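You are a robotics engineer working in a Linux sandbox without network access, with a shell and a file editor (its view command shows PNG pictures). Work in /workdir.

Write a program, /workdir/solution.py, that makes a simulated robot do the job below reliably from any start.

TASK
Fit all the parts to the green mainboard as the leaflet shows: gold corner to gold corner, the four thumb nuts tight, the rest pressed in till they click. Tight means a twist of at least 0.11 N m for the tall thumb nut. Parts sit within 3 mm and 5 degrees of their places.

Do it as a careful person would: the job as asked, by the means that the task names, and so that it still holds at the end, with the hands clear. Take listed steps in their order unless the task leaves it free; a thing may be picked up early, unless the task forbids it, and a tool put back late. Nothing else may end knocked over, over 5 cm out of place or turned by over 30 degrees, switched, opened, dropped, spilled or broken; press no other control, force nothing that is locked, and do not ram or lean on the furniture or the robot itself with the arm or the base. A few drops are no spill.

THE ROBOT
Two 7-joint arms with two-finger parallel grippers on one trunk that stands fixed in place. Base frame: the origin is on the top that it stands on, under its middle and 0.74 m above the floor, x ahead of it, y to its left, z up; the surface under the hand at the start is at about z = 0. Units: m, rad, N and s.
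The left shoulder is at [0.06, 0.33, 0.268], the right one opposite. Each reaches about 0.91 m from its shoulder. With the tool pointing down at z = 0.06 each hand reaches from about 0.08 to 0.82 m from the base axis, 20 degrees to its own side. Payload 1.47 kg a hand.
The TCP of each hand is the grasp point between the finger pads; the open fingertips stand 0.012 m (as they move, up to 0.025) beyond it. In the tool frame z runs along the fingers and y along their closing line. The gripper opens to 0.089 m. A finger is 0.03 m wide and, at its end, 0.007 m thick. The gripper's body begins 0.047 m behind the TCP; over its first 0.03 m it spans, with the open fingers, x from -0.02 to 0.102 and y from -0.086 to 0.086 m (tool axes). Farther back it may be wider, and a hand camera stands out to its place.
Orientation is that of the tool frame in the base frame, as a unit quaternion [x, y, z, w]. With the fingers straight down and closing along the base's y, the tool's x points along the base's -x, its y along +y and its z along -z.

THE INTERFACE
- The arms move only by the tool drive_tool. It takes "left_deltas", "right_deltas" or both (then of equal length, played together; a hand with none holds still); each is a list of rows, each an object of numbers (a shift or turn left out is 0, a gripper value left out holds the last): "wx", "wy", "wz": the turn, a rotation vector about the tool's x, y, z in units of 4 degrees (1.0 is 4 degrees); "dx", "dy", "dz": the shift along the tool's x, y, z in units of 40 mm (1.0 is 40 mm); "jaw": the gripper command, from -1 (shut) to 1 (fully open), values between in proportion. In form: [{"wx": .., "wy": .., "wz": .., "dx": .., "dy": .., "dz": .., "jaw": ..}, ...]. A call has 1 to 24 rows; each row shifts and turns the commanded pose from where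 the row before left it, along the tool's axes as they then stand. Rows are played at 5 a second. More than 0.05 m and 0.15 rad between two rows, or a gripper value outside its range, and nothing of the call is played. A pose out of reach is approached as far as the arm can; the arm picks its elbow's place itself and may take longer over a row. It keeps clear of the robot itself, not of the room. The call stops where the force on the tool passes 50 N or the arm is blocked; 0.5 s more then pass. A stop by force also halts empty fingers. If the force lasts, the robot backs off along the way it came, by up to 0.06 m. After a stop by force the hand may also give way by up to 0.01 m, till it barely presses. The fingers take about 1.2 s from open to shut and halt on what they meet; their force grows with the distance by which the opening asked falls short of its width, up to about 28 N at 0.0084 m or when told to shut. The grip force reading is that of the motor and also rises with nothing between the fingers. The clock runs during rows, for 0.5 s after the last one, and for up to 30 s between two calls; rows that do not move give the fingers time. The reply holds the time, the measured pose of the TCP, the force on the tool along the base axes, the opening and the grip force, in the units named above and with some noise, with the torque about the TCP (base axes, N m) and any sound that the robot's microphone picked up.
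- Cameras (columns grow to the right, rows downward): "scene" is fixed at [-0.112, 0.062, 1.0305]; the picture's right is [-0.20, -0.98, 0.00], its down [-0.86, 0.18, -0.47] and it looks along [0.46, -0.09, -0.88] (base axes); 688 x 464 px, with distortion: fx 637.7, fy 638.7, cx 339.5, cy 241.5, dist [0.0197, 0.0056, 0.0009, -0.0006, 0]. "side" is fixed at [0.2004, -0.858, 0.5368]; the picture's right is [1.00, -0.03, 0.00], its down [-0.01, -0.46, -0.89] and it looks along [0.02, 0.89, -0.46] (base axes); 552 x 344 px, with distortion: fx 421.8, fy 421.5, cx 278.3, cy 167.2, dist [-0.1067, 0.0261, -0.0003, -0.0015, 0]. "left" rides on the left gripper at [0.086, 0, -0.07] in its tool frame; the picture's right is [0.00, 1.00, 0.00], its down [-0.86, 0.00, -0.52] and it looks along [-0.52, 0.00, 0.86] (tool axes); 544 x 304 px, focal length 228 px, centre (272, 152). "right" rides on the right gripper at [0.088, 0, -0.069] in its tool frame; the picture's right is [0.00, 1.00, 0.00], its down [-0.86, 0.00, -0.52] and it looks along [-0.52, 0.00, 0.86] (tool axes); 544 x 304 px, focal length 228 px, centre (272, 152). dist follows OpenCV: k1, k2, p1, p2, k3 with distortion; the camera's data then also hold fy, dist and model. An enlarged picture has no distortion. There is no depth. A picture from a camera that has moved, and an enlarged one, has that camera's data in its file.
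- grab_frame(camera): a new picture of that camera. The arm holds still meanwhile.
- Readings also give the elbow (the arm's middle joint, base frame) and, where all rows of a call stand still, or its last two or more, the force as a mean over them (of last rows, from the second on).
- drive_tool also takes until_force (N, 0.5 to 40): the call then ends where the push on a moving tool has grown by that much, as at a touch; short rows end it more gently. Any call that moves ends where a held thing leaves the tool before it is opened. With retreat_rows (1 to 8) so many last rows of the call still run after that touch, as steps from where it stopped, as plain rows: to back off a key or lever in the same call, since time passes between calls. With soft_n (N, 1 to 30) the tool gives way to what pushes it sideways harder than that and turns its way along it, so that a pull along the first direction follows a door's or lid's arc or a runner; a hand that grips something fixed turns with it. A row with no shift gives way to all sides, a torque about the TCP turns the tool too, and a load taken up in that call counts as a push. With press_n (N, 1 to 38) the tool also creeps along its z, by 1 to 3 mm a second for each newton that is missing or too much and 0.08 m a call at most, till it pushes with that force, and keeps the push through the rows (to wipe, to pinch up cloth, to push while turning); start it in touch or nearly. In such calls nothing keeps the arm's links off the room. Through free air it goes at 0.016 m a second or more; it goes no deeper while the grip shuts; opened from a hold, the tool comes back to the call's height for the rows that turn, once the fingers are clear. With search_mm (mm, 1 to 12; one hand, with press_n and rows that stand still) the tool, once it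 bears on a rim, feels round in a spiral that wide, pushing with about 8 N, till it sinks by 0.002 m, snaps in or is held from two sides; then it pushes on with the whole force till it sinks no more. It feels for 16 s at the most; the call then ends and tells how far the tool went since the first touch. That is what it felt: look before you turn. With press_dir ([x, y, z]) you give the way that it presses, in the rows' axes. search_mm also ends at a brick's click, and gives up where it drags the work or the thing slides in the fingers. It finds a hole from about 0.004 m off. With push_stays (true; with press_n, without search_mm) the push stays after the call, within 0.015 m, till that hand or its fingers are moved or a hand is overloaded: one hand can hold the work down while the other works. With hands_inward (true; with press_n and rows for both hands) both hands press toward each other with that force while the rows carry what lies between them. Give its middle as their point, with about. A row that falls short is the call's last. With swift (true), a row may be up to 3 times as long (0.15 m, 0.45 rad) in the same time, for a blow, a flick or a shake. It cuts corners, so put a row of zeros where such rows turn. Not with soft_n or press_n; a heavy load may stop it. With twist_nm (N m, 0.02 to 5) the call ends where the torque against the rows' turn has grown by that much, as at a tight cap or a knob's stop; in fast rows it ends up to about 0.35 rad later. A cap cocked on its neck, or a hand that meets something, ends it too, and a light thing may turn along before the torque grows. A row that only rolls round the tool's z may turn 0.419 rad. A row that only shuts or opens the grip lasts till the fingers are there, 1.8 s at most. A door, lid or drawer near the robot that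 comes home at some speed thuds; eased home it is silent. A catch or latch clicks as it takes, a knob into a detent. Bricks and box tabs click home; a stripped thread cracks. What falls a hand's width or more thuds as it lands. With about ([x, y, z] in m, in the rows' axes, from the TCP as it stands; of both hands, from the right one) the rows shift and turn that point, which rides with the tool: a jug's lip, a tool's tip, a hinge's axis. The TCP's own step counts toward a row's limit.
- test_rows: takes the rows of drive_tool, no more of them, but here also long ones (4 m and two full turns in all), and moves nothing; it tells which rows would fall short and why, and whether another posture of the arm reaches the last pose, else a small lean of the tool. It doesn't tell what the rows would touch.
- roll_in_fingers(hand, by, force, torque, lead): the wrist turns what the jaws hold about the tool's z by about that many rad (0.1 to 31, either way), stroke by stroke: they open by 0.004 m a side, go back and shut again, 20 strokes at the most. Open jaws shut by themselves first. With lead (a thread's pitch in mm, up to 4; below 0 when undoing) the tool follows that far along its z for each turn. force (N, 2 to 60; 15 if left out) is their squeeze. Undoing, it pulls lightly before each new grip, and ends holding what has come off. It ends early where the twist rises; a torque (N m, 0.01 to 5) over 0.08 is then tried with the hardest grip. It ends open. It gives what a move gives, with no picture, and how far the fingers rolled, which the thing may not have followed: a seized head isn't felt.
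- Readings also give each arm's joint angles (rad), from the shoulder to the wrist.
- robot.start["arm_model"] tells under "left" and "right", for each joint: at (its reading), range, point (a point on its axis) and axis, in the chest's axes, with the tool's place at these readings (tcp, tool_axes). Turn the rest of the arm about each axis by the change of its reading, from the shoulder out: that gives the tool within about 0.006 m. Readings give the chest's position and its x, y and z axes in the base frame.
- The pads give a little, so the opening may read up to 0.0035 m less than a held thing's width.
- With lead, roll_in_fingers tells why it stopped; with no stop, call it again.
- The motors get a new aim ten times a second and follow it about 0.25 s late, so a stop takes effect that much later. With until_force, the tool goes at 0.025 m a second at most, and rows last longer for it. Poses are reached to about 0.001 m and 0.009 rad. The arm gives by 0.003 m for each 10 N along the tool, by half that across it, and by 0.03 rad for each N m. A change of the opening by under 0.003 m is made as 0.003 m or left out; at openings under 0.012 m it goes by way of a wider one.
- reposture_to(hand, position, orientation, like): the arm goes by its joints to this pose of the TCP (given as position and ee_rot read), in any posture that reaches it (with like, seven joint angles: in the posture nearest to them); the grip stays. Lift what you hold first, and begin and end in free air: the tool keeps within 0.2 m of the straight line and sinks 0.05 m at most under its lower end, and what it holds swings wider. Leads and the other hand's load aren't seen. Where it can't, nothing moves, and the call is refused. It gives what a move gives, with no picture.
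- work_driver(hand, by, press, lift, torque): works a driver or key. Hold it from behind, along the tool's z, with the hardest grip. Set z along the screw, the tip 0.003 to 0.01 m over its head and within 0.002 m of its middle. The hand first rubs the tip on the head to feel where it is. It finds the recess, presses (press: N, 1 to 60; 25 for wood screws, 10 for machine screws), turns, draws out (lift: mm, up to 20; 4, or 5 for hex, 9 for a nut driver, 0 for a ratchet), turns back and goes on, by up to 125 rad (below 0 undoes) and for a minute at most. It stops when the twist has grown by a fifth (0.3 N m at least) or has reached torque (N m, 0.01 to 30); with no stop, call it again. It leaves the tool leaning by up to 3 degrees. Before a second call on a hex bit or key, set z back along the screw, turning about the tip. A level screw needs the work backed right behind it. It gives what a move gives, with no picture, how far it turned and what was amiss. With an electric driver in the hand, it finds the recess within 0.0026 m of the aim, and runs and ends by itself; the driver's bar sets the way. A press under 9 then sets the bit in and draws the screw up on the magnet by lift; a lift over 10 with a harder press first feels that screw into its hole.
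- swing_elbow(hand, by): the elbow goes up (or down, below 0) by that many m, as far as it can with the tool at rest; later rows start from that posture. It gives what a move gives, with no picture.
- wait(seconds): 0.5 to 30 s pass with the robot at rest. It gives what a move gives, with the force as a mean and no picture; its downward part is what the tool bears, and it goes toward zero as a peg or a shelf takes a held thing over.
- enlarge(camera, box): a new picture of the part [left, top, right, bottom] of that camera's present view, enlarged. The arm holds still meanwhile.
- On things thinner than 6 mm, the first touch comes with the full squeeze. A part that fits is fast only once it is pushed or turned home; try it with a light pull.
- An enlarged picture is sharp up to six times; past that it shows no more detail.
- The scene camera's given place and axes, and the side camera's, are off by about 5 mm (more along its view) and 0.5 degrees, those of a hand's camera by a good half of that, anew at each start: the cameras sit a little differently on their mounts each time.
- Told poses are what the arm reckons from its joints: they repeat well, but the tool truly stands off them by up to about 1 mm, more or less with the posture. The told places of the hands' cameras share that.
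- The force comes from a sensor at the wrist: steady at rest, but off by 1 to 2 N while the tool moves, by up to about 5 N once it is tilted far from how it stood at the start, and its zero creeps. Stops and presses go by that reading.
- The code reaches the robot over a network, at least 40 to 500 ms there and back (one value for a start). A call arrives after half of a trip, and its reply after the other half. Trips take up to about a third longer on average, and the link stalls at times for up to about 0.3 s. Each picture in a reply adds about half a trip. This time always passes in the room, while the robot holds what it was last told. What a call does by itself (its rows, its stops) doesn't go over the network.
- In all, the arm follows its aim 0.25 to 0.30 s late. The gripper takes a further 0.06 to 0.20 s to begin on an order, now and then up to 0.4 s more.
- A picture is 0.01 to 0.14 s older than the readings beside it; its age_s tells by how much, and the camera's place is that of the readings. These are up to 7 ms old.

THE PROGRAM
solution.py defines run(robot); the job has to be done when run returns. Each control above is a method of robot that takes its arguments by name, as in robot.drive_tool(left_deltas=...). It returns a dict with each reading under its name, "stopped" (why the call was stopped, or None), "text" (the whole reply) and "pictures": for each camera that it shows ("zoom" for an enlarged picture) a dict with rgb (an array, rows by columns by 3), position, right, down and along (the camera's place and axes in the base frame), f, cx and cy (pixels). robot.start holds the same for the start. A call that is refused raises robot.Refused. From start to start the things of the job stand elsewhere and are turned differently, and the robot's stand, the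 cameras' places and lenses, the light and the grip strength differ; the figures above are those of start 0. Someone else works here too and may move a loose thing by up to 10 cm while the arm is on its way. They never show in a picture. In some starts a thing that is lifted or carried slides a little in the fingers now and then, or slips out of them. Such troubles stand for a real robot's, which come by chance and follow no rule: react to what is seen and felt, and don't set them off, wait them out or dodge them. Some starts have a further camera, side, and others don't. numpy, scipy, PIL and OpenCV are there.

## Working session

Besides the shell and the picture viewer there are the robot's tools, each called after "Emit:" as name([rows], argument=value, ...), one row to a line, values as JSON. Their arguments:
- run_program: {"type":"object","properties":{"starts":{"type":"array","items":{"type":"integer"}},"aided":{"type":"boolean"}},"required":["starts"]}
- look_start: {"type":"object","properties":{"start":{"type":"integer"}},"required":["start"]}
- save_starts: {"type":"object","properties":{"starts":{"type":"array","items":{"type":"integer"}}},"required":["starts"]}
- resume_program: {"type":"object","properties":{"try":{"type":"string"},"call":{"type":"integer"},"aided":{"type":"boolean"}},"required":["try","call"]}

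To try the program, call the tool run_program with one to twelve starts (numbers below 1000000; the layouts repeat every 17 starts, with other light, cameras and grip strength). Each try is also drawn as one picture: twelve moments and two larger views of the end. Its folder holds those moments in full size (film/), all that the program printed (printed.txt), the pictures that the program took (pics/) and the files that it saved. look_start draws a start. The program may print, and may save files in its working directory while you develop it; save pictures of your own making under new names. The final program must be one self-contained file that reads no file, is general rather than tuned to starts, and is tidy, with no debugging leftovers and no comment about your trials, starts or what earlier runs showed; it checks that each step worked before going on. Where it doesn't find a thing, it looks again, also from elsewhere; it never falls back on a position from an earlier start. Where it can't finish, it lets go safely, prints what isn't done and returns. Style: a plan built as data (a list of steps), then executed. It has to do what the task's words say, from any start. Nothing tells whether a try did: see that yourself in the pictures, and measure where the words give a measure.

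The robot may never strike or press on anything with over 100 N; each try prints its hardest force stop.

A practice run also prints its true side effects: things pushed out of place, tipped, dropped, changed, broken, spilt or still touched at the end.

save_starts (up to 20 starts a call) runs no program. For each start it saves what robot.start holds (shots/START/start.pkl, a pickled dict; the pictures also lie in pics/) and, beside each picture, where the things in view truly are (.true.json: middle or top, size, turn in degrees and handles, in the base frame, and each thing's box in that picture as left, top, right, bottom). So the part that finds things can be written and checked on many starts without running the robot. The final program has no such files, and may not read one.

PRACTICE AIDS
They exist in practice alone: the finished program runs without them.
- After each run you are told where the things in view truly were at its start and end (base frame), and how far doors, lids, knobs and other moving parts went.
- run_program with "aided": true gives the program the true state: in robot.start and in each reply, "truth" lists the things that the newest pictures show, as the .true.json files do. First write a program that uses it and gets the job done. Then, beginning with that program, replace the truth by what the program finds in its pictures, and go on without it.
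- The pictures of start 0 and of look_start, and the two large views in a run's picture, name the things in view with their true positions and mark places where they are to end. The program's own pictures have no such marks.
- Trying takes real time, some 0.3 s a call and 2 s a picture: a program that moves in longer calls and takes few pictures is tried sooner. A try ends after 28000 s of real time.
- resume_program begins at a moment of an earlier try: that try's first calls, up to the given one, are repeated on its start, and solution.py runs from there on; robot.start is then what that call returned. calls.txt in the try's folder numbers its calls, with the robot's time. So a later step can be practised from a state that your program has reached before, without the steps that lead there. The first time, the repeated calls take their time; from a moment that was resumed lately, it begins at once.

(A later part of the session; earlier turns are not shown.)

```bash
cd /workdir && cat src/50_hands.py src/60_looking.py src/62_survey.py
```

```text
# ---------------------------------------------------------------------------
# What is known of the bench, and moving the hands over it
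# ---------------------------------------------------------------------------

CLEARANCE = 14.0
WALL = 700.0
WAITING_PLACES = ((340, 420, 380, 20), (190, 600, 400, 65), (40, 640, 400, 95))
JOINT_WEIGHTS = np.array([1.0, 1.0, 0.7, 0.7, 0.35, 0.35, 0.2])


class Setback(Exception):
    """Something did not go as planned, and the step has to be taken up afresh."""


@dataclass(eq=False)
class Part:
    kind: Kind
    pose: np.ndarray
    step: Step = None

    @property
    def centre(self):
        return apply(self.pose, self.kind.shape.centre)


class Bench:
    """The robot's last readings, and the things that have been seen on the bench."""

    def __init__(self, robot):
        self.robot, self.reply = robot, robot.start
        self.board = None
        self.camera_error = np.eye(4)
        self.fixtures = [(TRUNK, np.eye(4))]
        self.parts, self.mirages = [], []
        self.hands = [Hand(self, side) for side in SIDES]
        self.rng = np.random.default_rng(0)

    def call(self, control, **arguments):
        try:
            reply = getattr(self.robot, control)(**arguments)
        except self.robot.Refused as refusal:
            raise Setback(f"the robot refused {control}: {refusal}") from None
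        self.reply = {**self.reply, **reply}
        for hand in self.hands:
            if hand.held:
                hand.held.pose = hand.pose @ hand.hold
        return reply

    def furnish(self, board, leaflet):
        self.board = board
        self.fixtures = [(TRUNK, np.eye(4)), leaflet] + [
            (shape, board) for shape in (BOARD, TRAY, MAT, HOLDERS, NEIGHBOURS)]

    def things(self, but=()):
        return self.fixtures + [(p.kind.body, p.pose) for p in self.parts if p not in but]

    def loose(self, kind=None):
        return [p for p in self.parts if p.step is None and kind in (None, p.kind)]

    def missing(self, kind):
        return sum(s.kind is kind for s in PLAN) - sum(p.kind is kind for p in self.parts)

    def level(self, point):
        """The height on which a thing would lie at this point."""
        x, y, _ = apply(inverse(self.board), point)
        under = [shape.high[2] + 2 for shape in (MAT, TRAY) if shape.distance(np.array([x, y, 10])) <= 0]
        return max(under, default=0)

    def gap(self, shape, T, but=(), enough=6.0):
        """The distance of a posed shape from the bench and all on it, up to enough."""
        return min(apply(T, shape.wire)[:, 2].min(), enough,
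                   *(gap(shape, T, *thing, enough) for thing in self.things(but)))

    def nearness(self, points, enough, but=()):
        """Each point's distance from the bench and all on it, up to enough."""
        result = np.minimum(np.minimum(points[..., 2], WALL - points[..., 0]), enough)
        flat = points.reshape(-1, 3)
        low, high = flat.min(0) - np.max(enough), flat.max(0) + np.max(enough)
        for shape, T in self.things(but):
            centre = apply(T, shape.centre)
            if np.linalg.norm(centre - np.clip(centre, low, high)) < shape.radius:
                result = np.minimum(result, shape.nearness(apply(inverse(T), points), enough))
        return result


def apart(centres, radii, other_centres, other_radii):
    """For each set of spheres, its least distance from the other spheres."""
    squares = (dot(centres, centres)[..., None] + dot(other_centres, other_centres)[..., None, :]
               - 2 * centres @ other_centres.swapaxes(-1, -2))
    return (np.sqrt(np.abs(squares)) - radii[:, None] - other_radii).min((-1, -2))


class Hand:
    """One arm with its gripper and camera. Its aim is the pose that it was last told."""

    def __init__(self, bench, side):
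        self.bench, self.side = bench, side
        self.bias = np.zeros(3)
        self.camera_error = np.eye(4)
        self.held, self.hold, self.span = None, None, 0.0
        self.aim = self.pose

    def reading(self, name):
        return np.array(self.bench.reply[f"{self.side}_{name}"], float)

    @property
    def other(self):
        return self.bench.hands[1 - SIDES.index(self.side)]

    @property
    def pose(self):
        return pose(Rotation.from_quat(self.reading("ee_rot")).as_matrix(),
                    1000 * self.reading("position") + self.bias)

    @property
    def joints(self):
        return self.reading("joint angles")

    @property
    def width(self):
        return 1000 * float(self.reading("grip_width"))

    def balls(self, joints, with_tool=True):
        """Centres and radii of spheres round the arm, its gripper and what that holds."""
        frames = link_poses(self.side, joints)
        links = frames[..., ARM_BALLS[:, 0].astype(int), :3, :]
        centres = (links[..., :3] @ ARM_BALLS[:, 1:4, None])[..., 0] + links[..., 3]
        if not with_tool:
            return centres, ARM_BALLS[:, 4]
        rows = gripper(self.width).balls
        if self.held:
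            load = self.held.kind.body.balls
            rows = np.vstack([rows, np.c_[apply(self.hold, load[:, :3]), load[:, 3]]])
        tool = rows[:, :3] @ frames[..., 6, :3, :3].swapaxes(-1, -2) + frames[..., 6, None, :3, 3]
        return np.concatenate([centres, tool], -2), np.r_[ARM_BALLS[:, 4], rows[:, 3]]

    def screens(self):
        """The shapes with which the arm and its gripper can stand in a camera's way."""
        links = Shape([rod(x, y, 1.7 * r, z - 0.8 * r, z + 0.8 * r)
                       for (x, y, z), r in zip(*self.balls(self.joints, False))])
        return [(links, np.eye(4)), (gripper(self.width), self.pose)]

    def clearance(self, joints, with_tool=True, partner=None):
        """How much room each posture leaves; partner is the other arm's spheres."""
        centres, radii = self.balls(joints, with_tool)
        free = slice(UPPER_ARM.stop - 2, None)
        room = self.bench.nearness(centres[:, free], radii[free] + 2 * CLEARANCE, [self.held])
        room = np.minimum((room - radii[free]).min(1), apart(
            centres[:, WRIST], radii[WRIST], centres[:, UPPER_ARM], radii[UPPER_ARM]))
        return np.minimum(room, apart(centres, radii, *(partner or self.other.balls(self.other.joints))))

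    def posture(self, T, near=None, with_tool=True, partner=None, room=CLEARANCE / 2):
        """The best free posture that puts the tool at T, and its cost; None if there is none."""
        q = postures(self.side, shift(*-self.bias) @ T, 90, 0.15)
        start = self.joints if near is None else near
        cost = strain(q) + (0.04 if near is None else 6.0) * (((q - start) * JOINT_WEIGHTS) ** 2).sum(1)
        best = np.argsort(cost)[:30:2]
        if not len(best):
            return None
        free = self.clearance(q[best], with_tool, partner)
        cost = np.where(free > room, cost[best] + np.maximum(1.5 * CLEARANCE - free, 0) / 40, np.inf)
        return (q[best[cost.argmin()]], cost.min()) if cost.min() < 8 else None

    def route(self, goal):
        """Postures that lead clear of everything from the present one to the goal."""
        start = self.joints
        ends = link_poses(self.side, np.array([start, goal]))[:, 6]
        slack = self.clearance(np.array([start, goal])) - 1

        def passable(a, b):
            way = np.linspace(a, b, 4 + int(45 * np.abs((b - a) * JOINT_WEIGHTS).sum()))
            tool = link_poses(self.side, way)[:, 6]
            gone = np.linalg.norm(tool[:, None, :3, 3] - ends[:, :3, 3], axis=-1)
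            return (self.clearance(way) > np.minimum(CLEARANCE, (slack + 0.12 * gone).min(1))).all()

        if passable(start, goal):
            return [goal]
        nodes = [start, goal]
        for q, T in ((start, ends[0]), (goal, ends[1])):
            for move in ((0, 0, 40), (0, 0, 100), (0, 0, 200), -70 * T[:3, 2], (-80, 0, 60)):
                found = self.posture(shift(*move) @ T, near=q)
                nodes += [found[0]] if found else []
        blends = self.bench.rng.random((120, 1)) * (goal - start) + start + self.bench.rng.normal(
            (0, -0.3, 0, 0, 0, 0, 0), 0.35, (120, 7))
        blends = blends[((blends > JOINT_LOW + 0.1) & (blends < JOINT_HIGH - 0.1)).all(1)]
        nodes = np.vstack([nodes, blends[self.clearance(blends) > CLEARANCE][:24] if len(blends) else blends])
        lengths = np.linalg.norm((nodes[:, None] - nodes) * JOINT_WEIGHTS, axis=-1) + 0.3
        lengths[0, 1] = lengths[1, 0] = 0
        checked = set()
        for _ in range(120):
            before = dijkstra(lengths, indices=1, return_predecessors=True)[1]
            path = [0]
            while before[path[-1]] >= 0:
                path.append(before[path[-1]])
            if len(path) == 1:
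                break
            for edge in zip(path, path[1:]):
                if edge not in checked and not passable(*nodes[list(edge)]):
                    lengths[edge] = lengths[edge[::-1]] = 0
                    break
                checked.add(edge)
            else:
                return list(nodes[path[1:]])
        raise Setback(f"no free way for the {self.side} arm")

    def swing(self, goal, T=None):
        """Go straight by the joints, in stretches that keep the tool near its line."""
        way = np.linspace(self.joints, goal, 15)
        tool = link_poses(self.side, way)[:, 6]
        p = tool[:, :3, 3]
        if (np.linalg.norm(p - np.linspace(p[0], p[-1], 15), axis=1).max() > 110
                or p[:, 2].min() < min(p[0, 2], p[-1, 2]) - 25
                or np.abs((goal - way[0])[:6]).max() > 1.7):
            self.swing(way[7])
            return self.swing(goal, T)
        told = tool[-1] if T is None else shift(*-self.bias) @ T
        reply = self.bench.call(
            "reposture_to", hand=self.side, position=(told[:3, 3] / 1000).tolist(),
            orientation=Rotation.from_matrix(told[:3, :3]).as_quat().tolist(), like=goal.tolist())
        self.settle(reply, shift(*self.bias) @ told)
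        if reply["stopped"]:
            raise Setback(f"the {self.side} arm was stopped: {reply['stopped']}")

    def travel(self, T, joints):
        """Go through free air to the pose T, in the given posture."""
        *via, last = self.route(joints)
        for q in via:
            self.swing(q)
        self.swing(last, T)

    def settle(self, reply, aim):
        """Note where a move has left the hand, and whether it still has its load."""
        self.aim = self.pose if reply["stopped"] else aim
        log(self, reply, aim)  # DEV
        if self.held and ("left the tool" in (reply["stopped"] or "") or self.width < 0.5 * self.span):
            name, self.held = self.held.kind.name, None
            raise Setback(f"the {name} slipped out of the fingers")

    def slide(self, T, step=12.0, rest=2, **options):
        """Move the tool along a straight line to T."""
        twist = rotvec(self.aim[:3, :3].T @ T[:3, :3])
        way = T[:3, 3] - self.aim[:3, 3]
        count = max(min(np.linalg.norm(way) / step, 24 - rest), np.linalg.norm(twist) / 0.05, 1)
        count = min(int(np.ceil(count)), 24 - rest)
        rows, R = [], self.aim[:3, :3]
        for _ in range(count):
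            values = np.r_[R.T @ way / 40, np.degrees(twist) / 4] / count
            rows.append(dict(zip(("dx", "dy", "dz", "wx", "wy", "wz"), values.tolist())))
            R = R @ Rotation.from_rotvec(twist / count).as_matrix()
        reply = self.bench.call("drive_tool", **{f"{self.side}_deltas": rows + [{}] * rest}, **options)
        self.settle(reply, T)
        return reply

    def set_opening(self, width):
        jaw = float(np.clip(2 * width / FULL_OPENING - 1, -1, 1))
        self.settle(self.bench.call("drive_tool", **{f"{self.side}_deltas": [{"jaw": jaw}]}), self.aim)

    def stand_by(self, partner=None, first=0):
        """Take the arm out of the way, to its own side."""
        s = 1 if self.side == "left" else -1
        for x, y, z, yaw in WAITING_PLACES[first:]:
            T = shift(x, s * y, z) @ turn(Z, s * yaw) @ turn(X, 180)
            found = self.posture(T, partner=partner, room=2 * CLEARANCE - 1)
            if found:
                return None if distance(self.pose, T) < 20 else self.travel(T, found[0])
        raise Setback(f"no place for the {self.side} arm to wait")
# ---------------------------------------------------------------------------
# Taking pictures
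# ---------------------------------------------------------------------------

def camera_view(picture, error=np.eye(4), bias=(0, 0, 0)):
    R = Rotation.from_matrix(np.stack([picture[k] for k in ("right", "down", "along")], 1))
    T = pose(R.as_matrix(), 1000 * np.array(picture["position"]) + bias)
    return View(picture["rgb"], T @ error, picture["f"], picture["cx"], picture["cy"])


def photograph(bench, hand, point=None, size=None):
    """An enlarged picture that is size high at the point, by a hand's camera or from above."""
    name = hand.side if hand else "scene"
    error, bias = (hand.camera_error, hand.bias) if hand else (bench.camera_error, np.zeros(3))
    whole = camera_view(bench.robot.start["pictures"][name], error)
    if hand:
        whole.T = hand.pose @ LENS @ error
    corner, extent = np.zeros(2), whole.size.astype(float)
    if point is not None:
        extent *= np.clip(size * whole.scale(point) / extent[1], 1 / 6, 1)
        corner = np.clip(whole.project(point) - extent / 2, 0, whole.size - extent)
    bounds = np.floor(10 * np.r_[corner, corner + extent]) / 10
    reply = bench.call("enlarge", camera=name, box=bounds.tolist())
    view = camera_view(reply["pictures"]["zoom"], error, bias)
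    for h in bench.hands:
        view.screens += [(fingers(h.width), h.pose)] if h is hand else h.screens()
    dump(view, hand)  # DEV
    return view


def look(hand, target, size, earlier=(), slant=25, but=()):
    """Move the hand's camera to where it sees the target points best, and take a picture.

    The line of sight is to lean by about slant degrees and to differ from the earlier views'.
    """
    bench, point = hand.bench, target.mean(0)
    reach = max(175.0, 1.6 * size)
    off_axis = 34 - np.degrees(np.arctan(size / 2 / reach))
    sight = np.array([-np.sin(np.radians(off_axis)), 0, np.cos(np.radians(off_axis))])
    in_tool = LENS[:3, 3] + reach * sight
    things = bench.things(but) + hand.other.screens()
    options = []
    for azimuth, lean in itertools.product(range(0, 360, 30), (12, 25, 40, 55, 70)):
        R = rotation(Z, azimuth + bench.rng.uniform(-5, 5)) @ rotation(Y, lean - off_axis) @ rotation(X, 180)
        overlap = max([R @ sight @ unit(point - view.eye) for view in earlier], default=0)
        options.append((abs(lean - slant) / 25 + max(55 - np.degrees(np.arccos(overlap)), 0) / 9,
                        pose(R, point - R @ in_tool)))
    best = (np.inf, None, None)
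    for cost, T in sorted(options, key=lambda option: option[0]):
        found = cost + 0.1 < best[0] and hand.posture(T, room=CLEARANCE)
        if found and cost + found[1] < best[0]:
            eye = apply(T, LENS[:3, 3])
            unseen = hidden(target + 2 * unit(eye - target), eye, things).mean()
            best = min(best, (cost + found[1] + 7 * unseen, T, found[0]), key=lambda b: b[0])
    if best[1] is None:
        raise Setback(f"the {hand.side} camera cannot get a view")
    hand.travel(*best[1:])
    return photograph(bench, hand, point, size)
# ---------------------------------------------------------------------------
# Finding the board, and squaring the cameras up with it
# ---------------------------------------------------------------------------

def board_from_above(view):
    """The pose of the board in a picture of the whole bench, or None."""
    chart = Chart(view, (330, 0, PCB_TOP), 520, 3.0)
    _, T = chart.search(BOARD, [shift(330) @ turn(Z, a) for a in range(0, 360, 4)], detail=200)[0]
    T = fit(BOARD, T, [view], (10, 10, 0.01, 0.01, 0.01, 3), (4, 3, 2, 1.5), most=600)
    edges, colours, seen = judge(BOARD, T, [view])
    return T if edges > 0.4 and colours > 0.35 and seen > 0.8 else None


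def leaflet_from_above(view, board):
    """The pose of the leaflet that stands behind the board, or None."""
    chart = Chart(view, apply(board, (0, 260, 120)), 330, 3.0).cover([(MAT, board)])
    stances = [board @ shift(0, 190) @ turn(Z, a) @ LEAFLET_LEAN for a in range(-20, 21, 2)]
    fits = []
    for _, T in chart.search(LEAFLET, stances, 2, detail=160)[:12]:
        foot = view.cast(T[:3, 3], 0)
        fits.append(fit(LEAFLET, pose(T[:3, :3], foot), [view], (10, 10, 0.1, 0.7, 0.1, 3),
                        (4, 3, 2, 1.5), pivot=pose(board[:3, :3], foot)))
    best = max(fits, key=lambda T: judge(LEAFLET, T, [view])[0])
    return best if judge(LEAFLET, best, [view])[0] > 0.5 else None


def looked_at(view, z):
    return view.cast(view.eye + view.T[:3, :3] @ np.r_[(view.size / 2 - view.c) / view.f, 1], z)


def board_in(view, guess, near):
    """The pose of the board as one picture has it; near tells that the guess is close."""
    point = looked_at(view, PCB_TOP)
    if not near:
        guess = Chart(view, point, 130, 1.5).search(BOARD, [guess], detail=500)[0][1]
    return fit(BOARD, guess, [view], (4, 4, 6, 0.6, 0.6, 0.6),
               (3, 2, 1.2, 0.8, 0.5, 0.3)[2 * near:], pivot=pose(None, point), most=900)


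def square_up(shots, board):
    """From each hand's pictures of the board: its camera's error, its bias, and the board's pose."""
    def unpack(x):
        return ([(step_pose(v[:6]), v[6:]) for v in x[:18].reshape(2, 9)],
                board @ step_pose([x[18], x[19], 0, 0, 0, x[20]]))

    def correction(x, k, view):
        error, bias = unpack(x)[0][k]
        return shift(*bias) @ view.T @ error @ inverse(view.T)

    def misses(x):
        rows = [x[:18] / np.tile([3, 3, 3, 0.008, 0.008, 0.008, 0.6, 0.6, 0.45], 2)]
        for (k, view), T, point in zip(views, seen, points):
            D = correction(x, k, view) @ T @ inverse(unpack(x)[1])
            rows.append(np.r_[(apply(D, point) - point) / 0.3, rotvec(D[:3, :3]) / 0.002])
        return np.concatenate(rows)

    views = [(k, view) for k, own in enumerate(shots) for view in own]
    points = [looked_at(view, PCB_TOP) for _, view in views]
    x = np.zeros(21)
    for near in (False, True, True):
        seen = [board_in(view, inverse(correction(x, k, view)) @ unpack(x)[1], near) for k, view in views]
        x = least_squares(misses, x, loss="soft_l1", x_scale="jac").x
    say('CAL', np.sqrt((misses(x)[18:].reshape(-1,6)**2).mean(0))*[.3,.3,.3,.115,.115,.115], x[6:9], x[15:18], x[:3], x[9:12])  # DEV
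    if np.median(np.abs(misses(x))) > 1.5:
        raise Setback("the hand cameras' pictures of the board do not agree")
    return unpack(x)


def get_bearings(bench):
    """Find the board and what stands round it, and square all the cameras up with the board."""
    for hand in bench.hands:
        hand.slide(shift(z=max(400 - hand.pose[2, 3], 0)) @ hand.aim, step=30, rest=0)
    bench.fixtures = [(TRUNK, np.eye(4)), (UNSEEN, np.eye(4))]
    for place in range(len(WAITING_PLACES)):
        for hand in bench.hands:
            hand.stand_by(first=place)
        above = photograph(bench, None)
        board = board_from_above(above)
        leaflet = None if board is None else leaflet_from_above(above, board)
        if leaflet is not None:
            break
    if board is None:
        raise Setback("the mainboard is not to be seen")
    behind = (LEAFLET_ROOM, board) if leaflet is None else (LEAFLET, leaflet)
    bench.furnish(board, behind)
    bench.fixtures.append((PARTS_ROOM, board))
    shots = [[], []]
    for hand, views in zip(bench.hands, shots):
        for size, slant, x, y in ((250, 15, 0, 0), (130, 40, 30, -20), (130, 25, 0, 50),
                                  (130, 40, 30, -20), (130, 25, 0, 0)):
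            views.append(look(hand, apply(board, [(x, y, 65)]), size, views, slant))
        hand.stand_by()
    errors, true_board = square_up(shots, board)
    for hand, (error, bias) in zip(bench.hands, errors):
        hand.camera_error, hand.bias = hand.camera_error @ error, hand.bias + bias
        hand.aim = shift(*bias) @ hand.aim
    closer = photograph(bench, None, apply(board, (0, 0, PCB_TOP)), 260)
    amend = true_board @ inverse(
        fit(BOARD, board, [above, closer], (5, 5, 10, 0.6, 0.6, 0.6), (2, 1.2, 0.8, 0.5), most=900))
    bench.camera_error = bench.camera_error @ inverse(above.T) @ amend @ above.T
    above.T = amend @ above.T
    leaflet = leaflet_from_above(above, true_board)
    bench.furnish(true_board, behind if leaflet is None else (LEAFLET, leaflet))
```

```bash
cd /workdir && cat src/64_finding.py dev/devlog.py dev/cap2.py lib.py build.py fake.py t_pin.py t_ov.py truth.py geo.py
```

```text
# ---------------------------------------------------------------------------
# Finding the parts
# ---------------------------------------------------------------------------

NEAR_SPOTS = [(x, y) for x in (-300, -100, 100, 300) for y in (-120, 100)]
FAR_SPOTS = [(x, y) for x in (-500, -300, -100, 100, 300, 500) for y in (-300, -120, 100, 300)
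             if (x, y) not in NEAR_SPOTS]
SURE, PLAUSIBLE = 0.38, 0.25


def best_sighting(bench, kind, charts):
    """The merit and the pose of the likeliest part of this kind on the charts."""
    shape, others = kind.shape, bench.things()
    places = [(score, T, chart.view) for chart in charts if chart.pitch == kind.pitch
              and (chart.layer(kind.colour) > 0).sum() * chart.pitch ** 2 > 0.04 * shape.radius ** 2
              for score, T in chart.search(shape, shift(*chart.centre[:2], 10) @ kind.stances(False), 3)]
    tried, best = [], (0.0, None)
    for _, T, view in sorted(places, key=lambda place: -place[0]):
        centre = apply(T, shape.centre)
        if len(tried) == 28:
            break
        if (sum(np.linalg.norm(centre - p) < 12 for p in tried) >= 4
                or any(k is kind and np.linalg.norm((centre - p)[:2]) < 12 for k, p in bench.mirages)):
            continue
        tried.append(centre)
        T = shift(*view.cast(centre, centre[2] - 10 + bench.level(centre)) - centre) @ T
        T = fit(shape, T, [view], (3, 3, 1, 12, 12, 6), (2.5, 1.5, 1.0, 0.6), most=120)
        if not any(clash(kind, T, part) for part in bench.parts):
            best = max(best, (merit(shape, T, [view], others), T), key=lambda item: item[0])
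    return best


def clash(kind, T, part):
    """Whether a part of this kind at T would take the room of the known part."""
    points = apply(inverse(part.pose) @ T, kind.body.balls[:, :3])
    return (part.kind.body.distance(points) < 2).mean() > 0.3


def scan(bench, views, least, on_board=False):
    """Add those of the missing parts that the pictures show at least so clearly."""
    bare = (MAT, HOLDERS, BOARD, TRAY) if on_board else (MAT, HOLDERS)
    known = [thing for thing in bench.things() if thing[0] not in bare]
    kinds = [kind for kind in KINDS if bench.missing(kind) > 0]
    charts = [Chart(view, looked_at(view, 20), 170, pitch).cover(known)
              for pitch in {kind.pitch for kind in kinds} for view in views]
    for kind in kinds:
        if kind in (NARROW_SINK, NUT):
            charts = [chart.cover([(HOLDERS, bench.board)]) for chart in charts]
        while bench.missing(kind) > 0:
            score, T = best_sighting(bench, kind, charts)
            say('SIGHT', kind.name, f'{score:.2f}', '' if T is None else bf(T))  # DEV
            if score < least:
                break
            bench.parts.append(Part(kind, T))
            charts = [chart.cover([(kind.body, T)]) for chart in charts]


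def survey(bench, spots=NEAR_SPOTS):
    """Look from above: forget the parts that have gone, and add those that are missing."""
    for hand in bench.hands:
        hand.stand_by()
    views = [photograph(bench, None, apply(bench.board, (*at, 10)), 300) for at in spots]
    for part in bench.loose():
        shape, others = part.kind.shape, bench.things([part])
        view = max(views, key=lambda v: judge(shape, part.pose, [v], others)[2])
        T = fit(shape, part.pose, [view], (2, 2, 1, 3, 3, 3), others=others)
        if judge(shape, T, [view], others)[2] > 0.6 and merit(shape, T, [view], others) < PLAUSIBLE:
            bench.parts.remove(part)
    scan(bench, views, SURE)
    return views


def sweep(bench, spots, done, least=SURE, on_board=False):
    """Look over these spots with the hands' cameras, till done says that it is enough."""
    for point in apply(bench.board, [(*at, 20) for at in spots]):
        if done():
            break
        hand = nearer_hand(bench, point)
        with suppress(Setback):
            hand.other.stand_by()
            scan(bench, [look(hand, point + 50 * np.array([X, Y, -X, -Y]), 200, slant=12)], least, on_board)


def nearer_hand(bench, point):
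    return bench.hands[int(point[1] < 0)]


def search(bench, done):
    """Look for missing parts, ever wider and closer, till done says that it is enough."""
    views = survey(bench)

    def hidden_share(at):
        points = apply(bench.board, [(at[0] + x, at[1] + y, 10) for x in range(-90, 91, 30) for y in range(-60, 61, 30)])
        return 1 - np.any([view.shows(points, [(TRUNK, np.eye(4))]) for view in views], 0).mean()

    spots = sorted(((x, y) for x in (300, 150, 0, -150, -300) for y in (-160, -20, 120)),
                   key=lambda at: -hidden_share(at))
    for stage in (lambda: sweep(bench, [at for at in spots if hidden_share(at) > 0.1], done),
                  lambda: scan(bench, views, SURE, True), lambda: scan(bench, views, PLAUSIBLE),
                  lambda: sweep(bench, spots, done, on_board=True), lambda: survey(bench, FAR_SPOTS),
                  lambda: sweep(bench, FAR_SPOTS, done), bench.mirages.clear):
        if not done():
            stage()


def meeting_point(views, points):
    """Where the two lines of sight through the points come closest, and by how much they miss."""
    a, b = (unit(point - view.eye) for view, point in zip(views, points))
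    between, cosine = views[1].eye - views[0].eye, a @ b
    near = views[0].eye + a * (between @ (a - cosine * b)) / (1 - cosine ** 2)
    far = views[1].eye + b * (between @ (cosine * a - b)) / (1 - cosine ** 2)
    return (near + far) / 2, np.linalg.norm(near - far)


def guesses(bench, part, views):
    """Poses near the part's own that two pictures suggest, the best first."""
    kind, centre = part.kind, part.centre
    charts = [Chart(view, centre, kind.shape.radius + 30, 0.85 * kind.pitch) for view in views[:2]]
    found = []
    for T in kind.stances(True):
        T = shift(*centre - apply(T, kind.shape.centre)) @ T
        for (first, A), (second, B) in itertools.product(*(
                chart.places(kind.shape, T, 1 + (kind in (NUT, MEMORY)), 60) for chart in charts)):
            point, miss = meeting_point(views[:2], [apply(P, kind.shape.centre) for P in (A, B)])
            score = first + second - 0.025 * miss - 0.004 * np.linalg.norm(point - centre)
            found.append((score, shift(*point - centre) @ T))
    return [T for _, T in sorted(found, key=lambda item: -item[0])]


def polish(shape, T, views, others, rng, jolt=(2.2, 2.2, 2.2, 0.07, 0.07, 0.07), patience=14):
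    """Jolt a fitted pose out of false rests, such as one fin further on; its merit and pose."""
    best, left = (merit(shape, T, views, others), T), patience
    spread = np.asarray(jolt) * np.repeat([1, 180 / np.pi], 3) + 0.01
    while left:
        v = rng.normal(size=6) * jolt * (rng.random(6) < 0.4) * 1.5
        pivot = best[1] @ shift(*shape.centre)
        T = fit(shape, pivot @ step_pose(v) @ shift(*-shape.centre), views, spread, (1.5, 0.8, 0.5),
                others, most=120)
        back = apply(T, shape.wire[::9]) - apply(best[1], shape.wire[::9])
        score = merit(shape, T, views, others) if np.abs(back).max() > 0.5 else 0
        left = patience if score > best[0] + 0.01 else left - 1
        best = max(best, (score, T), key=lambda item: item[0])
    return best


def pinpoint(bench, part, views, settled=(), enough=1.0):
    """Set the part's pose as the pictures have it, and tell how well they bear it out.

    It cannot be where a settled part is. A first fit that is good enough ends the search.
    """
    kind, others = part.kind, bench.things([part])

    def rated(T):
        barred = any(clash(kind, T, p) for p in settled) or apply(T, kind.body.wire)[:, 2].min() < -4
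        moved = length(apply(T, kind.shape.centre) - part.centre)
        return 0.0 if barred else merit(kind.shape, T, views, others) * min(1.0, 1.1 - moved / 100), T

    def tried(T):
        return rated(fit(kind.shape, T, views, (3, 3, 3, 10, 10, 10), (2.5, 2, 1.3, 0.8, 0.5), others, most=120))

    results = [tried(part.pose)]
    if results[0][0] < enough:
        starts = []
        for T in guesses(bench, part, views)[:150]:
            if len(starts) < 14 and not any(clash(kind, T, p) for p in settled) and all(
                    angle_between(T, S) > 14 or distance(T, S) > 8 for S in starts):
                starts.append(T)
        results = sorted(results + [tried(T) for T in starts], key=lambda result: -result[0])
    results += [rated(polish(kind.shape, results[0][1], views, others, bench.rng)[1])]
    score, T = max(results, key=lambda result: result[0])
    say('PIN', kind.name, np.array([r[0] for r in results[:6]]), f'-> {score:.2f}', bf(T))  # DEV
    if score > PLAUSIBLE:
        part.pose = fit(kind.shape, T, views, (1, 1, 1, 4, 4, 4), (0.6, 0.4, 0.35), others, most=400)
    return score


def examine(hand, part):
    """Take a close look at a loose part and at those next to it."""
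    bench, views = hand.bench, []
    size = 2 * part.kind.shape.radius + 70
    for slant in (20, 35, 35):
        views.insert(0, look(hand, apply(part.pose, shuffled(part.kind.body.wire)[:30]), size, views, slant, [part]))
        if len(views) > 1 and pinpoint(bench, part, views) > SURE:
            break
    if merit(part.kind.shape, part.pose, views, bench.things([part])) < PLAUSIBLE:
        bench.parts.remove(part)
        bench.mirages.append((part.kind, part.centre))
        raise Setback(f"the {part.kind.name} is not where it was seen")
    settled = [part]
    for other in bench.loose():
        if other is not part and gap(other.kind.body, other.pose, part.kind.body, part.pose, 35) < 35:
            if judge(other.kind.shape, other.pose, views, bench.things([other]))[2] > 0.4:
                if pinpoint(bench, other, views, settled, enough=0.5) > PLAUSIBLE:
                    settled.append(other)
    return views
import pickle,time,os,traceback
cv2.setNumThreads(1)
np.set_printoptions(precision=2,suppress=True,linewidth=220)
LOGS=[None]; BB=[None]; NN=[0]
def say(*a):
    if LOGS[0] is None: LOGS[0]=open(os.environ.get('LOGF','log.txt'),'w')
    c=BB[0].reply.get('clock',0) if BB[0] else 0
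    print(f'[{c:.0f}|{time.process_time():.0f}]',*a,file=LOGS[0]); LOGS[0].flush()
def bf(T):
    B=BB[0].board if BB[0] and BB[0].board is not None else np.eye(4)
    M=inverse(B)@T; return f'{M[:3,3].round(1)} r{np.degrees(rotvec(M[:3,:3])).round(1)}'
def log(hand,reply,aim):
    BB[0]=hand.bench; P=hand.pose
    extra=[l for l in reply['text'].split('\n') if l and not l.startswith(('clock','left_','right_','chest','left joints','right joints','stopped'))]
    st=(reply['stopped'] or '').replace('the force on the tool changed by as much as was asked','TOUCH').split(';')[0]
    B=hand.bench.board if hand.bench.board is not None else np.eye(4)
    say('   .',hand.side[0],apply(inverse(B),P[:3,3]).round(1),'e',(B[:3,:3].T@(P[:3,3]-aim[:3,3])).round(1),f'{angle_between(P,aim):.1f}','F',hand.reading('wrist_force'),f'w{hand.width:.1f}','q',hand.joints.round(1),st,'|'.join(extra))
def keep(tag,obj):
    NN[0]+=1; pickle.dump(obj,open(f'{NN[0]:03d}_{tag}.pkl','wb'))
DUMP=[True]
def dump(v,hand):
    b=BB[0]
    if b is None or not DUMP[0]: return
    v.n=NN[0]+1
    keep(hand.side if hand else 'scene',dict(jpg=cv2.imencode('.png',v.rgb,[cv2.IMWRITE_PNG_COMPRESSION,1])[1],T=v.T,f=v.f,c=v.c,screens=[(s.solids,T) for s,T in v.screens],state=state(b),truth=b.reply.get('truth')))
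def state(b):
    return dict(board=b.board,leaflet=[T for s,T in b.fixtures if s is LEAFLET],parts=[(KINDS.index(p.kind),p.pose,None if p.step is None else [s is p.step for s in PLAN].index(True)) for p in b.parts],
        hands=[dict(bias=h.bias,camera_error=h.camera_error,aim=h.aim,hold=h.hold,span=h.span,held=b.parts.index(h.held) if h.held else None) for h in b.hands],camera_error=b.camera_error,
        reply={k:v for k,v in b.reply.items() if k not in('pictures','truth','arm_model')})
def run(robot):
    import socket; print(socket.gethostname(),os.cpu_count(),os.getpid())
    b=Bench(robot); BB[0]=b
    get_bearings(b)
    search(b,lambda:len(b.parts)==len(PLAN))
    say('FOUND',len(b.parts)); seen=set()
    for kind in dict.fromkeys(s.kind for s in PLAN):
        for p in b.loose(kind)[:1 if kind is MEMORY else 4]:
            h=nearer_hand(b,p.centre)
            try:
                h.other.stand_by(); say('EXAMINE',kind.name,b.parts.index(p),NN[0]); examine(h,p)
            except Setback as e: say('SETBACK',e); print(e)
    keep('end',state(b))
    print('clock',b.reply['clock'],'cpu',time.process_time(),len(b.parts))
import glob,pickle,os,sys,time
os.environ.setdefault('OMP_NUM_THREADS','1'); os.environ.setdefault('OPENBLAS_NUM_THREADS','1')
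os.environ.setdefault('LOGF','/workdir/v/log.txt')
_fs=sorted(glob.glob('/workdir/src/*.py'))
for _f in _fs[:2]+['/workdir/dev/devlog.py']+_fs[2:]: exec(compile(open(_f).read(),_f,'exec'))
cv2.setNumThreads(1)
from mont import mont
import geo,truth
DUMP[0]=False
WB=np.array([[0,1,0],[-1,0,0],[0,0,1.]])
def boardof(st): return pose(WB,geo.off(st%17)*1000+[320,60,0])
def overlay(v,items,gamma=0.75,r=10):
    im=np.ascontiguousarray((255*(v.rgb[:,:,::-1]/255)**gamma).astype(np.uint8))
    for it in items:
        sh,T=it[:2]; col=it[2] if len(it)>2 else (0,0,255)
        pp,t,w=sh.outline(apply(inverse(T),v.eye),it[3] if len(it)>3 else 500)
        for p in v.project(apply(T,pp)):
            if np.abs(p).max()<2000: cv2.circle(im,(int(p[0]*16),int(p[1]*16)),r,col,-1,cv2.LINE_AA,4)
    return im
def crop(v,P,size,out=150):
    s=v.scale(P); k=out/(size*s); c=v.project(P)
    M=np.array([[k,0,out/2-k*c[0]],[0,k,out/2-k*c[1]]]); rgb=cv2.warpAffine(cv2.GaussianBlur(v.rgb,(0,0),max(.3/k,.1)),M,(out,out),flags=cv2.INTER_CUBIC)
    cc=M@np.r_[v.c,1]; return View(rgb,v.T,v.f*k,*cc)
def label(im,t,y=11): cv2.putText(im,t,(1,y),0,.4,(0,255,255)); return im
def ldv(f):
    d=pickle.load(open(f,'rb')); v=View(d['rgb'] if 'rgb' in d else cv2.imdecode(d['jpg'],1),d['T'],d['f'],*d['c']); v.d=d; v.name=os.path.basename(f)[:-4]
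    if 'screens' in d: v.screens=[(Shape(s),T) for s,T in d['screens']]
    else: v.screens=[(fingers(w) if d['tool'] is not None and distance(P,d['tool'])<1 else gripper(w),P) for w,P in d['hands']]
    return v
def data(st,pat,run='01[12]'): return [ldv(f) for f in sorted(glob.glob(f'/workdir/runs/{run}_start{st}/*_{pat}.pkl'))]
def pic(d,n): return ldv(glob.glob(f'{d}/{n:03d}_*.pkl')[0])
def tiles_of(st):
    hs,B,C=pickle.load(open('/workdir/cal.pkl','rb'))[st]; vs=data(st,'whole')+data(st,'tile')
    for v in vs: v.T=C@v.T
    return B,vs
def restore(s,robot=None):
    class R: start=s['reply']
    b=Bench(robot or R); BB[0]=b; b.camera_error=s['camera_error']
    b.furnish(s['board'],(LEAFLET,s['leaflet'][0]) if s['leaflet'] else (LEAFLET_ROOM,s['board']))
    b.parts=[Part(KINDS[k],T,None if i is None else PLAN[i]) for k,T,i in s['parts']]
    for h,d in zip(b.hands,s['hands']):
        h.__dict__.update(d); h.held=None if d['held'] is None else b.parts[d['held']]
    return b
TN={'processor':'new processor','memory stick':'red memory stick','thumb nut':'tall thumb nut'}
"""build.py [final] [extra dev files...]"""
import sys,glob,re
args=sys.argv[1:]; final='final' in args
parts=[open(f).read() for f in sorted(glob.glob('/workdir/src/*.py'))]
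if final:
    s='\n\n'.join(parts); s=''.join(l for l in s.splitlines(True) if not l.rstrip().endswith('# DEV'))
else:
    s='\n\n'.join(parts[:2]+[open('/workdir/dev/devlog.py').read()]+parts[2:]+[open(f).read() for f in args])
open('/workdir/solution.py','w').write(s); compile(s,'solution.py','exec'); print(len(s.splitlines()),'lines')
"""kinematic stand-in for the robot, for dry runs"""
exec(open("/workdir/lib.py").read())
class Fake:
    class Refused(Exception): pass
    def __init__(s,st):
        s.start=dict(geo.start(st)); s.start['truth']=truth.things(st); s.q={h:np.array(s.start[h+'_joint angles']) for h in SIDES}; s.w={h:88.7 for h in SIDES}; s.t=0; s.n=0
    def rep(s,**k):
        r=dict(stopped=None,text='',clock=s.t,truth=s.start['truth'],pictures={}); s.n+=1
        for h in SIDES:
            T=link_poses(h,s.q[h])[6]; r.update({h+'_position':T[:3,3]/1000,h+'_ee_rot':Rotation.from_matrix(T[:3,:3]).as_quat(),h+'_joint angles':s.q[h],h+'_grip_width':s.w[h]/1000,h+'_wrist_force':[0,0,0]})
        r.update(k); return r
    def reposture_to(s,hand,position,orientation,like):
        s.t+=1.2+np.abs(s.q[hand]-like).max()*1.5; s.q[hand]=np.array(like); return s.rep()
    def drive_tool(s,**k):
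        for h in SIDES:
            if h+'_deltas' in k:
                T=link_poses(h,s.q[h])[6]
                for r in k[h+'_deltas']:
                    T=T@step_pose(np.array([r.get(n,0) for n in ('dx','dy','dz','wx','wy','wz')])*[40,40,40,*np.radians([4,4,4])]); s.t+=.2
                    if 'jaw' in r: s.w[h]=(r['jaw']+1)*44.5
                q=postures(h,T,720,0.02); s.q[h]=q[((q-s.q[h])**2).sum(1).argmin()]
        return s.rep()
    def enlarge(s,camera,box):
        c=dict(s.start['pictures'][camera])
        if camera in SIDES:
            T=link_poses(camera,s.q[camera])[6]@LENS; c.update(position=T[:3,3]/1000,right=T[:3,0],down=T[:3,1],along=T[:3,2])
        return s.rep(pictures={'zoom':c})
exec(open('t_ep.py').read().split("if __name__")[0])
def one(c):
    d,name,i,n=c; vs=[pic(d,n+2),pic(d,n+1)]; b=restore(vs[1].d['state']); p=b.parts[i]; t=time.time()
    global say
    msg=[]; say=lambda *a: msg.append(' '.join(map(str,a[2:])))
    m=pinpoint(b,p,vs); t=time.time()-t; st=int(d.split('start')[1])
    tr=[x for x in truth.things(st%17) if x['name']==TN.get(name,name)]; e=''; dd=0
    if tr:
        x=min(tr,key=lambda x:length(1000*np.array(x['centre'])-p.centre)); dd=1000*np.array(x['centre'])-p.centre
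        e=f"d{dd.round(1)} tilt {np.degrees(np.arccos(abs(p.pose[2,2]))):.0f}/{x['tilt']}"
    ims=[label(label(overlay(crop(v,p.centre,2.3*p.kind.shape.radius,156),[(p.kind.shape,p.pose,(0,255,0) if m>SURE else (0,0,255),250)],r=7),f'{m:.2f}'),f'{st%17} {n} d{np.linalg.norm(dd):.1f}',150) for v in vs]
    return f'{st%17:2} {n} {name[:8]:8} {t:.1f}s {msg[0].split(" r[")[0]} {e}',ims,m,float(np.linalg.norm(dd)),name
if __name__=='__main__':
    from multiprocessing import Pool
    cs=[c for d in sorted(glob.glob(sys.argv[1])) for c in cases(d) if len(sys.argv)<3 or c[1].startswith(tuple(sys.argv[2:]))]
    R=Pool(2).map(one,cs,1); pickle.dump(R,open('v/pin.pkl','wb'))
    if len(R)<40:
        for r in R: print(r[0])
    mont([i for r in R[:72] for i in r[1]],12)
"""t_ov.py rundir n1 n2 ...: overlay of the next state's parts on picture n"""
exec(open('lib.py').read())
d=sys.argv[1]; ims=[]
for a in sys.argv[2:]:
    n,_,m=a.partition(':'); n=int(n); v=pic(d,n)
    s=pickle.load(open(glob.glob(f'{d}/{int(m or n):03d}_*.pkl')[0],'rb')); s=s.get('state',s); b=restore(s)
    v2=View(cv2.resize(v.rgb,None,fx=1.6,fy=1.6,interpolation=cv2.INTER_CUBIC),v.T,v.f*1.6,*(v.c*1.6+.3))
    ims.append(label(overlay(v2,[(p.kind.shape,p.pose,(0,255,0) if p.step is None else (255,0,255),400) for p in b.parts if v.shows(p.centre[None]).any() or np.linalg.norm(p.centre-looked_at(v,20))<150],r=13),v.name))
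mont(ims,2)
import json,glob,sys
def things(i):
    out=[]
    for f in sorted(glob.glob(f'shots/{i}/pics/*.true.json')):
        for t in json.load(open(f))['things']:
            if not any(o['name']==t['name'] and o['centre']==t['centre'] for o in out): out.append(t)
    return out
if __name__=='__main__':
    names={}
    for i in range(17):
        for t in things(i): names.setdefault(t['name'],[]).append((i,t))
    for n,l in names.items():
        print(n,l[0][1]['size'], set(k for _,t in l for k in t))
        if n=='red memory stick': l=l[::4]
        for i,t in l: print('  ',i,t['centre'],t['yaw'],t['tilt'],t['foot_top_z'])
import numpy as np, cv2, pickle
from truth import things
def project(c,P):
    P=np.asarray(P,float); d=P-c['position']; z=d@c['along']
    x=(d@c['right'])/z; y=(d@c['down'])/z
    if 'dist' in c:
        k1,k2,p1,p2,k3=c['dist']; r2=x*x+y*y; g=1+k1*r2+k2*r2*r2+k3*r2**3
        x,y=x*g+2*p1*x*y+p2*(r2+2*x*x),y*g+p1*(r2+2*y*y)+2*p2*x*y
    return np.stack([c['cx']+c['f']*x,c['cy']+c.get('fy',c['f'])*y],-1)
def start(i): return pickle.load(open(f'/workdir/shots/{i}/start.pkl','rb'))
def off(i):
    t=[t for t in things(i) if t['name']=='red memory stick']; c=min((x['centre'] for x in t),key=lambda c:c[1])
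    return np.array([round((c[0]-0.272)*20)/20,round((c[1]-0.222)*20)/20,0])
def ortho(c,x0,x1,y0,y1,z,res):
    xs=np.arange(x1,x0,-res); ys=np.arange(y1,y0,-res)
    X,Y=np.meshgrid(xs,ys,indexing='ij')
    u=project(c,np.stack([X,Y,X*0+z],-1)).astype(np.float32)
    return cv2.remap(c['rgb'][:,:,::-1].copy(),u[...,0],u[...,1],cv2.INTER_LINEAR)
```

```bash
cd /workdir && cat t_ep.py mont.py; for d in runs/014*; do echo == $d; grep -E 'FOUND|SETBACK' $d/log.txt; grep PIN $d/log.txt | sed -E 's/\[[0-9|]*\] PIN //; s/\[[^]]*\] -> //; s/ \[.*//' | tr '\n' ';'; echo; done
```

```text
exec(open('lib.py').read())
import re
def cases(d):
    out=[]
    for l in open(d+'/log.txt'):
        m=re.search(r'EXAMINE (.*) (\d+) (\d+)$',l)
        if m:
            n=int(m[3]); fs=[glob.glob(f'{d}/{n+k:03d}_*.pkl') for k in (1,2)]
            if all(fs) and 'end' not in fs[1][0]: out.append((d,m[1],int(m[2]),n))
    return out
if __name__=='__main__':
  for d,name,i,n in cases(sys.argv[1]):
    vs=[pic(d,n+1),pic(d,n+2)]; s=pickle.load(open(glob.glob(f'{d}/{n+3:03d}_*.pkl')[0],'rb')); b=restore(s.get('state',s)); p=b.parts[i]
    if p.kind.name!=name: continue
    sh=p.kind.shape; Ts=[fit(sh,p.pose,[v],(2,2,2,2,2,2),(1,.6,.4),b.things([p]),most=500) for v in vs]
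    pt,miss=meeting_point(vs,[apply(T,sh.centre) for T in Ts])
    print(name,f'miss {miss:.2f}',np.array(judge(sh,p.pose,vs,b.things([p]))),[np.array(judge(sh,T,[v],b.things([p]))) for T,v in zip(Ts,vs)],f'{angle_between(*Ts):.1f}',[round(v.scale(pt),1) for v in vs])
import sys,cv2,numpy as np,pickle,os
def load(f):
    if f.endswith('.pkl'): im=pickle.load(open(f,'rb'))['rgb'][:,:,::-1].copy()
    else: im=cv2.imread(f)
    return im
def mont(fs,cols=2,out='/workdir/v/a.png',scale=1,label=True):
    ims=[]
    for f in fs:
        im=load(f) if isinstance(f,str) else f
        if scale!=1: im=cv2.resize(im,None,fx=scale,fy=scale,interpolation=cv2.INTER_AREA if scale<1 else cv2.INTER_CUBIC)
        im=np.ascontiguousarray(im)
        if isinstance(f,str) and label: cv2.putText(im,os.path.basename(f)[:-4],(3,13),0,0.45,(0,255,255),1)
        ims.append(im)
    H=max(i.shape[0] for i in ims);W=max(i.shape[1] for i in ims)
    rows=(len(ims)+cols-1)//cols
    o=np.zeros((H*rows,W*cols,3),np.uint8)
    for k,i in enumerate(ims): o[k//cols*H:k//cols*H+i.shape[0],k%cols*W:k%cols*W+i.shape[1]]=i
    cv2.imwrite(out,o)
if __name__=='__main__':
    mont(sys.argv[3:],int(sys.argv[1]),scale=float(sys.argv[2]))
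== runs/014_start37
[117|35] FOUND 18
processor 0.55;memory stick 0.67;blue heat sink 0.57;copper heat sink 0.39;licence key 0.57;security module 0.38;narrow heat sink 0.64;security module 0.48;copper heat sink 0.69;thumb nut 0.59;thumb nut 0.64;thumb nut 0.64;thumb nut 0.47;thumb nut 0.59;thumb nut 0.62;thumb nut 0.63;memory stick 0.48;graphics card 0.33;memory stick 0.55;processor 0.47;security module 0.62;licence key 0.51;boot module 0.47;beeper 0.36;narrow heat sink 0.66;licence key 0.54;blue heat sink 0.61;security module 0.53;beeper 0.46;beeper 0.29;beeper 0.31;licence key 0.51;boot module 0.57;security module 0.59;boot module 0.49;security module 0.63;beeper 0.37;graphics card 0.42;memory stick 0.57;memory stick 0.54;memory stick 0.54;memory stick 0.52;network card 0.44;network card 0.50;graphics card 0.38;
== runs/014_start40
[50|31] FOUND 18
processor 0.52;memory stick 0.47;blue heat sink 0.76;narrow heat sink 0.71;narrow heat sink 0.62;blue heat sink 0.71;copper heat sink 0.73;thumb nut 0.53;thumb nut 0.43;thumb nut 0.54;thumb nut 0.57;thumb nut 0.59;thumb nut 0.37;thumb nut 0.48;memory stick 0.54;graphics card 0.35;memory stick 0.51;processor 0.46;security module 0.65;licence key 0.58;licence key 0.56;security module 0.66;beeper 0.68;boot module 0.65;boot module 0.52;beeper 0.66;graphics card 0.42;memory stick 0.55;memory stick 0.51;memory stick 0.51;memory stick 0.52;network card 0.42;network card 0.49;graphics card 0.39;
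== runs/014_start42
[51|29] FOUND 18
processor 0.53;memory stick 0.55;blue heat sink 0.69;narrow heat sink 0.73;copper heat sink 0.60;thumb nut 0.56;thumb nut 0.28;thumb nut 0.52;thumb nut 0.56;thumb nut 0.66;thumb nut 0.61;memory stick 0.55;graphics card 0.38;memory stick 0.48;memory stick 0.59;security module 0.66;beeper 0.78;licence key 0.54;beeper 0.83;beeper 0.73;licence key 0.58;security module 0.52;boot module 0.48;graphics card 0.42;memory stick 0.50;memory stick 0.57;memory stick 0.54;memory stick 0.52;network card 0.60;
== runs/014_start44
[50|34] FOUND 18
processor 0.58;memory stick 0.43;blue heat sink 0.62;copper heat sink 0.36;boot module 0.50;narrow heat sink 0.76;licence key 0.54;beeper 0.70;copper heat sink 0.62;blue heat sink 0.66;thumb nut 0.49;thumb nut 0.52;thumb nut 0.56;thumb nut 0.50;thumb nut 0.52;thumb nut 0.50;copper heat sink 0.41;thumb nut 0.54;thumb nut 0.52;memory stick 0.52;graphics card 0.38;memory stick 0.57;security module 0.63;boot module 0.58;licence key 0.49;beeper 0.66;narrow heat sink 0.58;beeper 0.72;licence key 0.56;narrow heat sink 0.72;boot module 0.52;blue heat sink 0.75;security module 0.59;graphics card 0.33;graphics card 0.37;memory stick 0.59;memory stick 0.58;memory stick 0.50;memory stick 0.56;network card 0.67;
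== runs/014_start45
[136|38] FOUND 18
processor 0.54;memory stick 0.45;blue heat sink 0.50;licence key 0.55;narrow heat sink 0.56;boot module 0.52;security module 0.56;copper heat sink 0.75;thumb nut 0.51;thumb nut 0.51;security module 0.52;copper heat sink 0.72;thumb nut 0.39;beeper 0.59;thumb nut 0.43;thumb nut 0.54;memory stick 0.56;memory stick 0.49;processor 0.54;security module 0.54;licence key 0.58;narrow heat sink 0.68;thumb nut 0.57;licence key 0.51;blue heat sink 0.54;security module 0.54;beeper 0.68;thumb nut 0.48;boot module 0.50;narrow heat sink 0.67;graphics card 0.46;network card 0.56;network card 0.50;graphics card 0.46;
== runs/014_start46
[93|33] FOUND 18
[213|66] SETBACK the robot refused reposture_to: it found no way there; nothing moved
processor 0.56;memory stick 0.49;blue heat sink 0.44;licence key 0.61;narrow heat sink 0.57;security module 0.59;copper heat sink 0.72;thumb nut 0.56;beeper 0.60;thumb nut 0.50;thumb nut 0.51;thumb nut 0.53;thumb nut 0.56;thumb nut 0.51;memory stick 0.56;graphics card 0.33;memory stick 0.50;processor 0.52;security module 0.68;licence key 0.62;beeper 0.61;narrow heat sink 0.56;licence key 0.56;blue heat sink 0.80;security module 0.53;beeper 0.58;security module 0.66;thumb nut 0.48;boot module 0.54;network card 0.57;graphics card 0.41;
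== runs/014_start47
[117|34] FOUND 18
processor 0.61;memory stick 0.61;blue heat sink 0.77;licence key 0.61;narrow heat sink 0.64;copper heat sink 0.70;thumb nut 0.52;thumb nut 0.56;thumb nut 0.61;thumb nut 0.38;thumb nut 0.55;thumb nut 0.61;memory stick 0.49;memory stick 0.58;processor 0.55;security module 0.60;licence key 0.47;licence key 0.49;blue heat sink 0.76;security module 0.48;beeper 0.65;boot module 0.54;boot module 0.51;beeper 0.58;graphics card 0.39;network card 0.53;graphics card 0.44;
== runs/014_start50
[88|33] FOUND 18
processor 0.54;memory stick 0.53;blue heat sink 0.59;boot module 0.51;narrow heat sink 0.65;copper heat sink 0.52;licence key 0.50;copper heat sink 0.69;narrow heat sink 0.65;thumb nut 0.43;thumb nut 0.56;thumb nut 0.64;thumb nut 0.53;thumb nut 0.55;thumb nut 0.51;copper heat sink 0.80;thumb nut 0.48;thumb nut 0.48;thumb nut 0.00;thumb nut 0.50;thumb nut 0.52;memory stick 0.53;graphics card 0.34;memory stick 0.58;security module 0.58;licence key 0.49;beeper 0.57;licence key 0.56;security module 0.61;beeper 0.60;narrow heat sink 0.68;beeper 0.61;licence key 0.50;security module 0.69;boot module 0.53;blue heat sink 0.46;graphics card 0.38;memory stick 0.54;memory stick 0.53;memory stick 0.57;memory stick 0.56;network card 0.39;network card 0.50;graphics card 0.36;
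```

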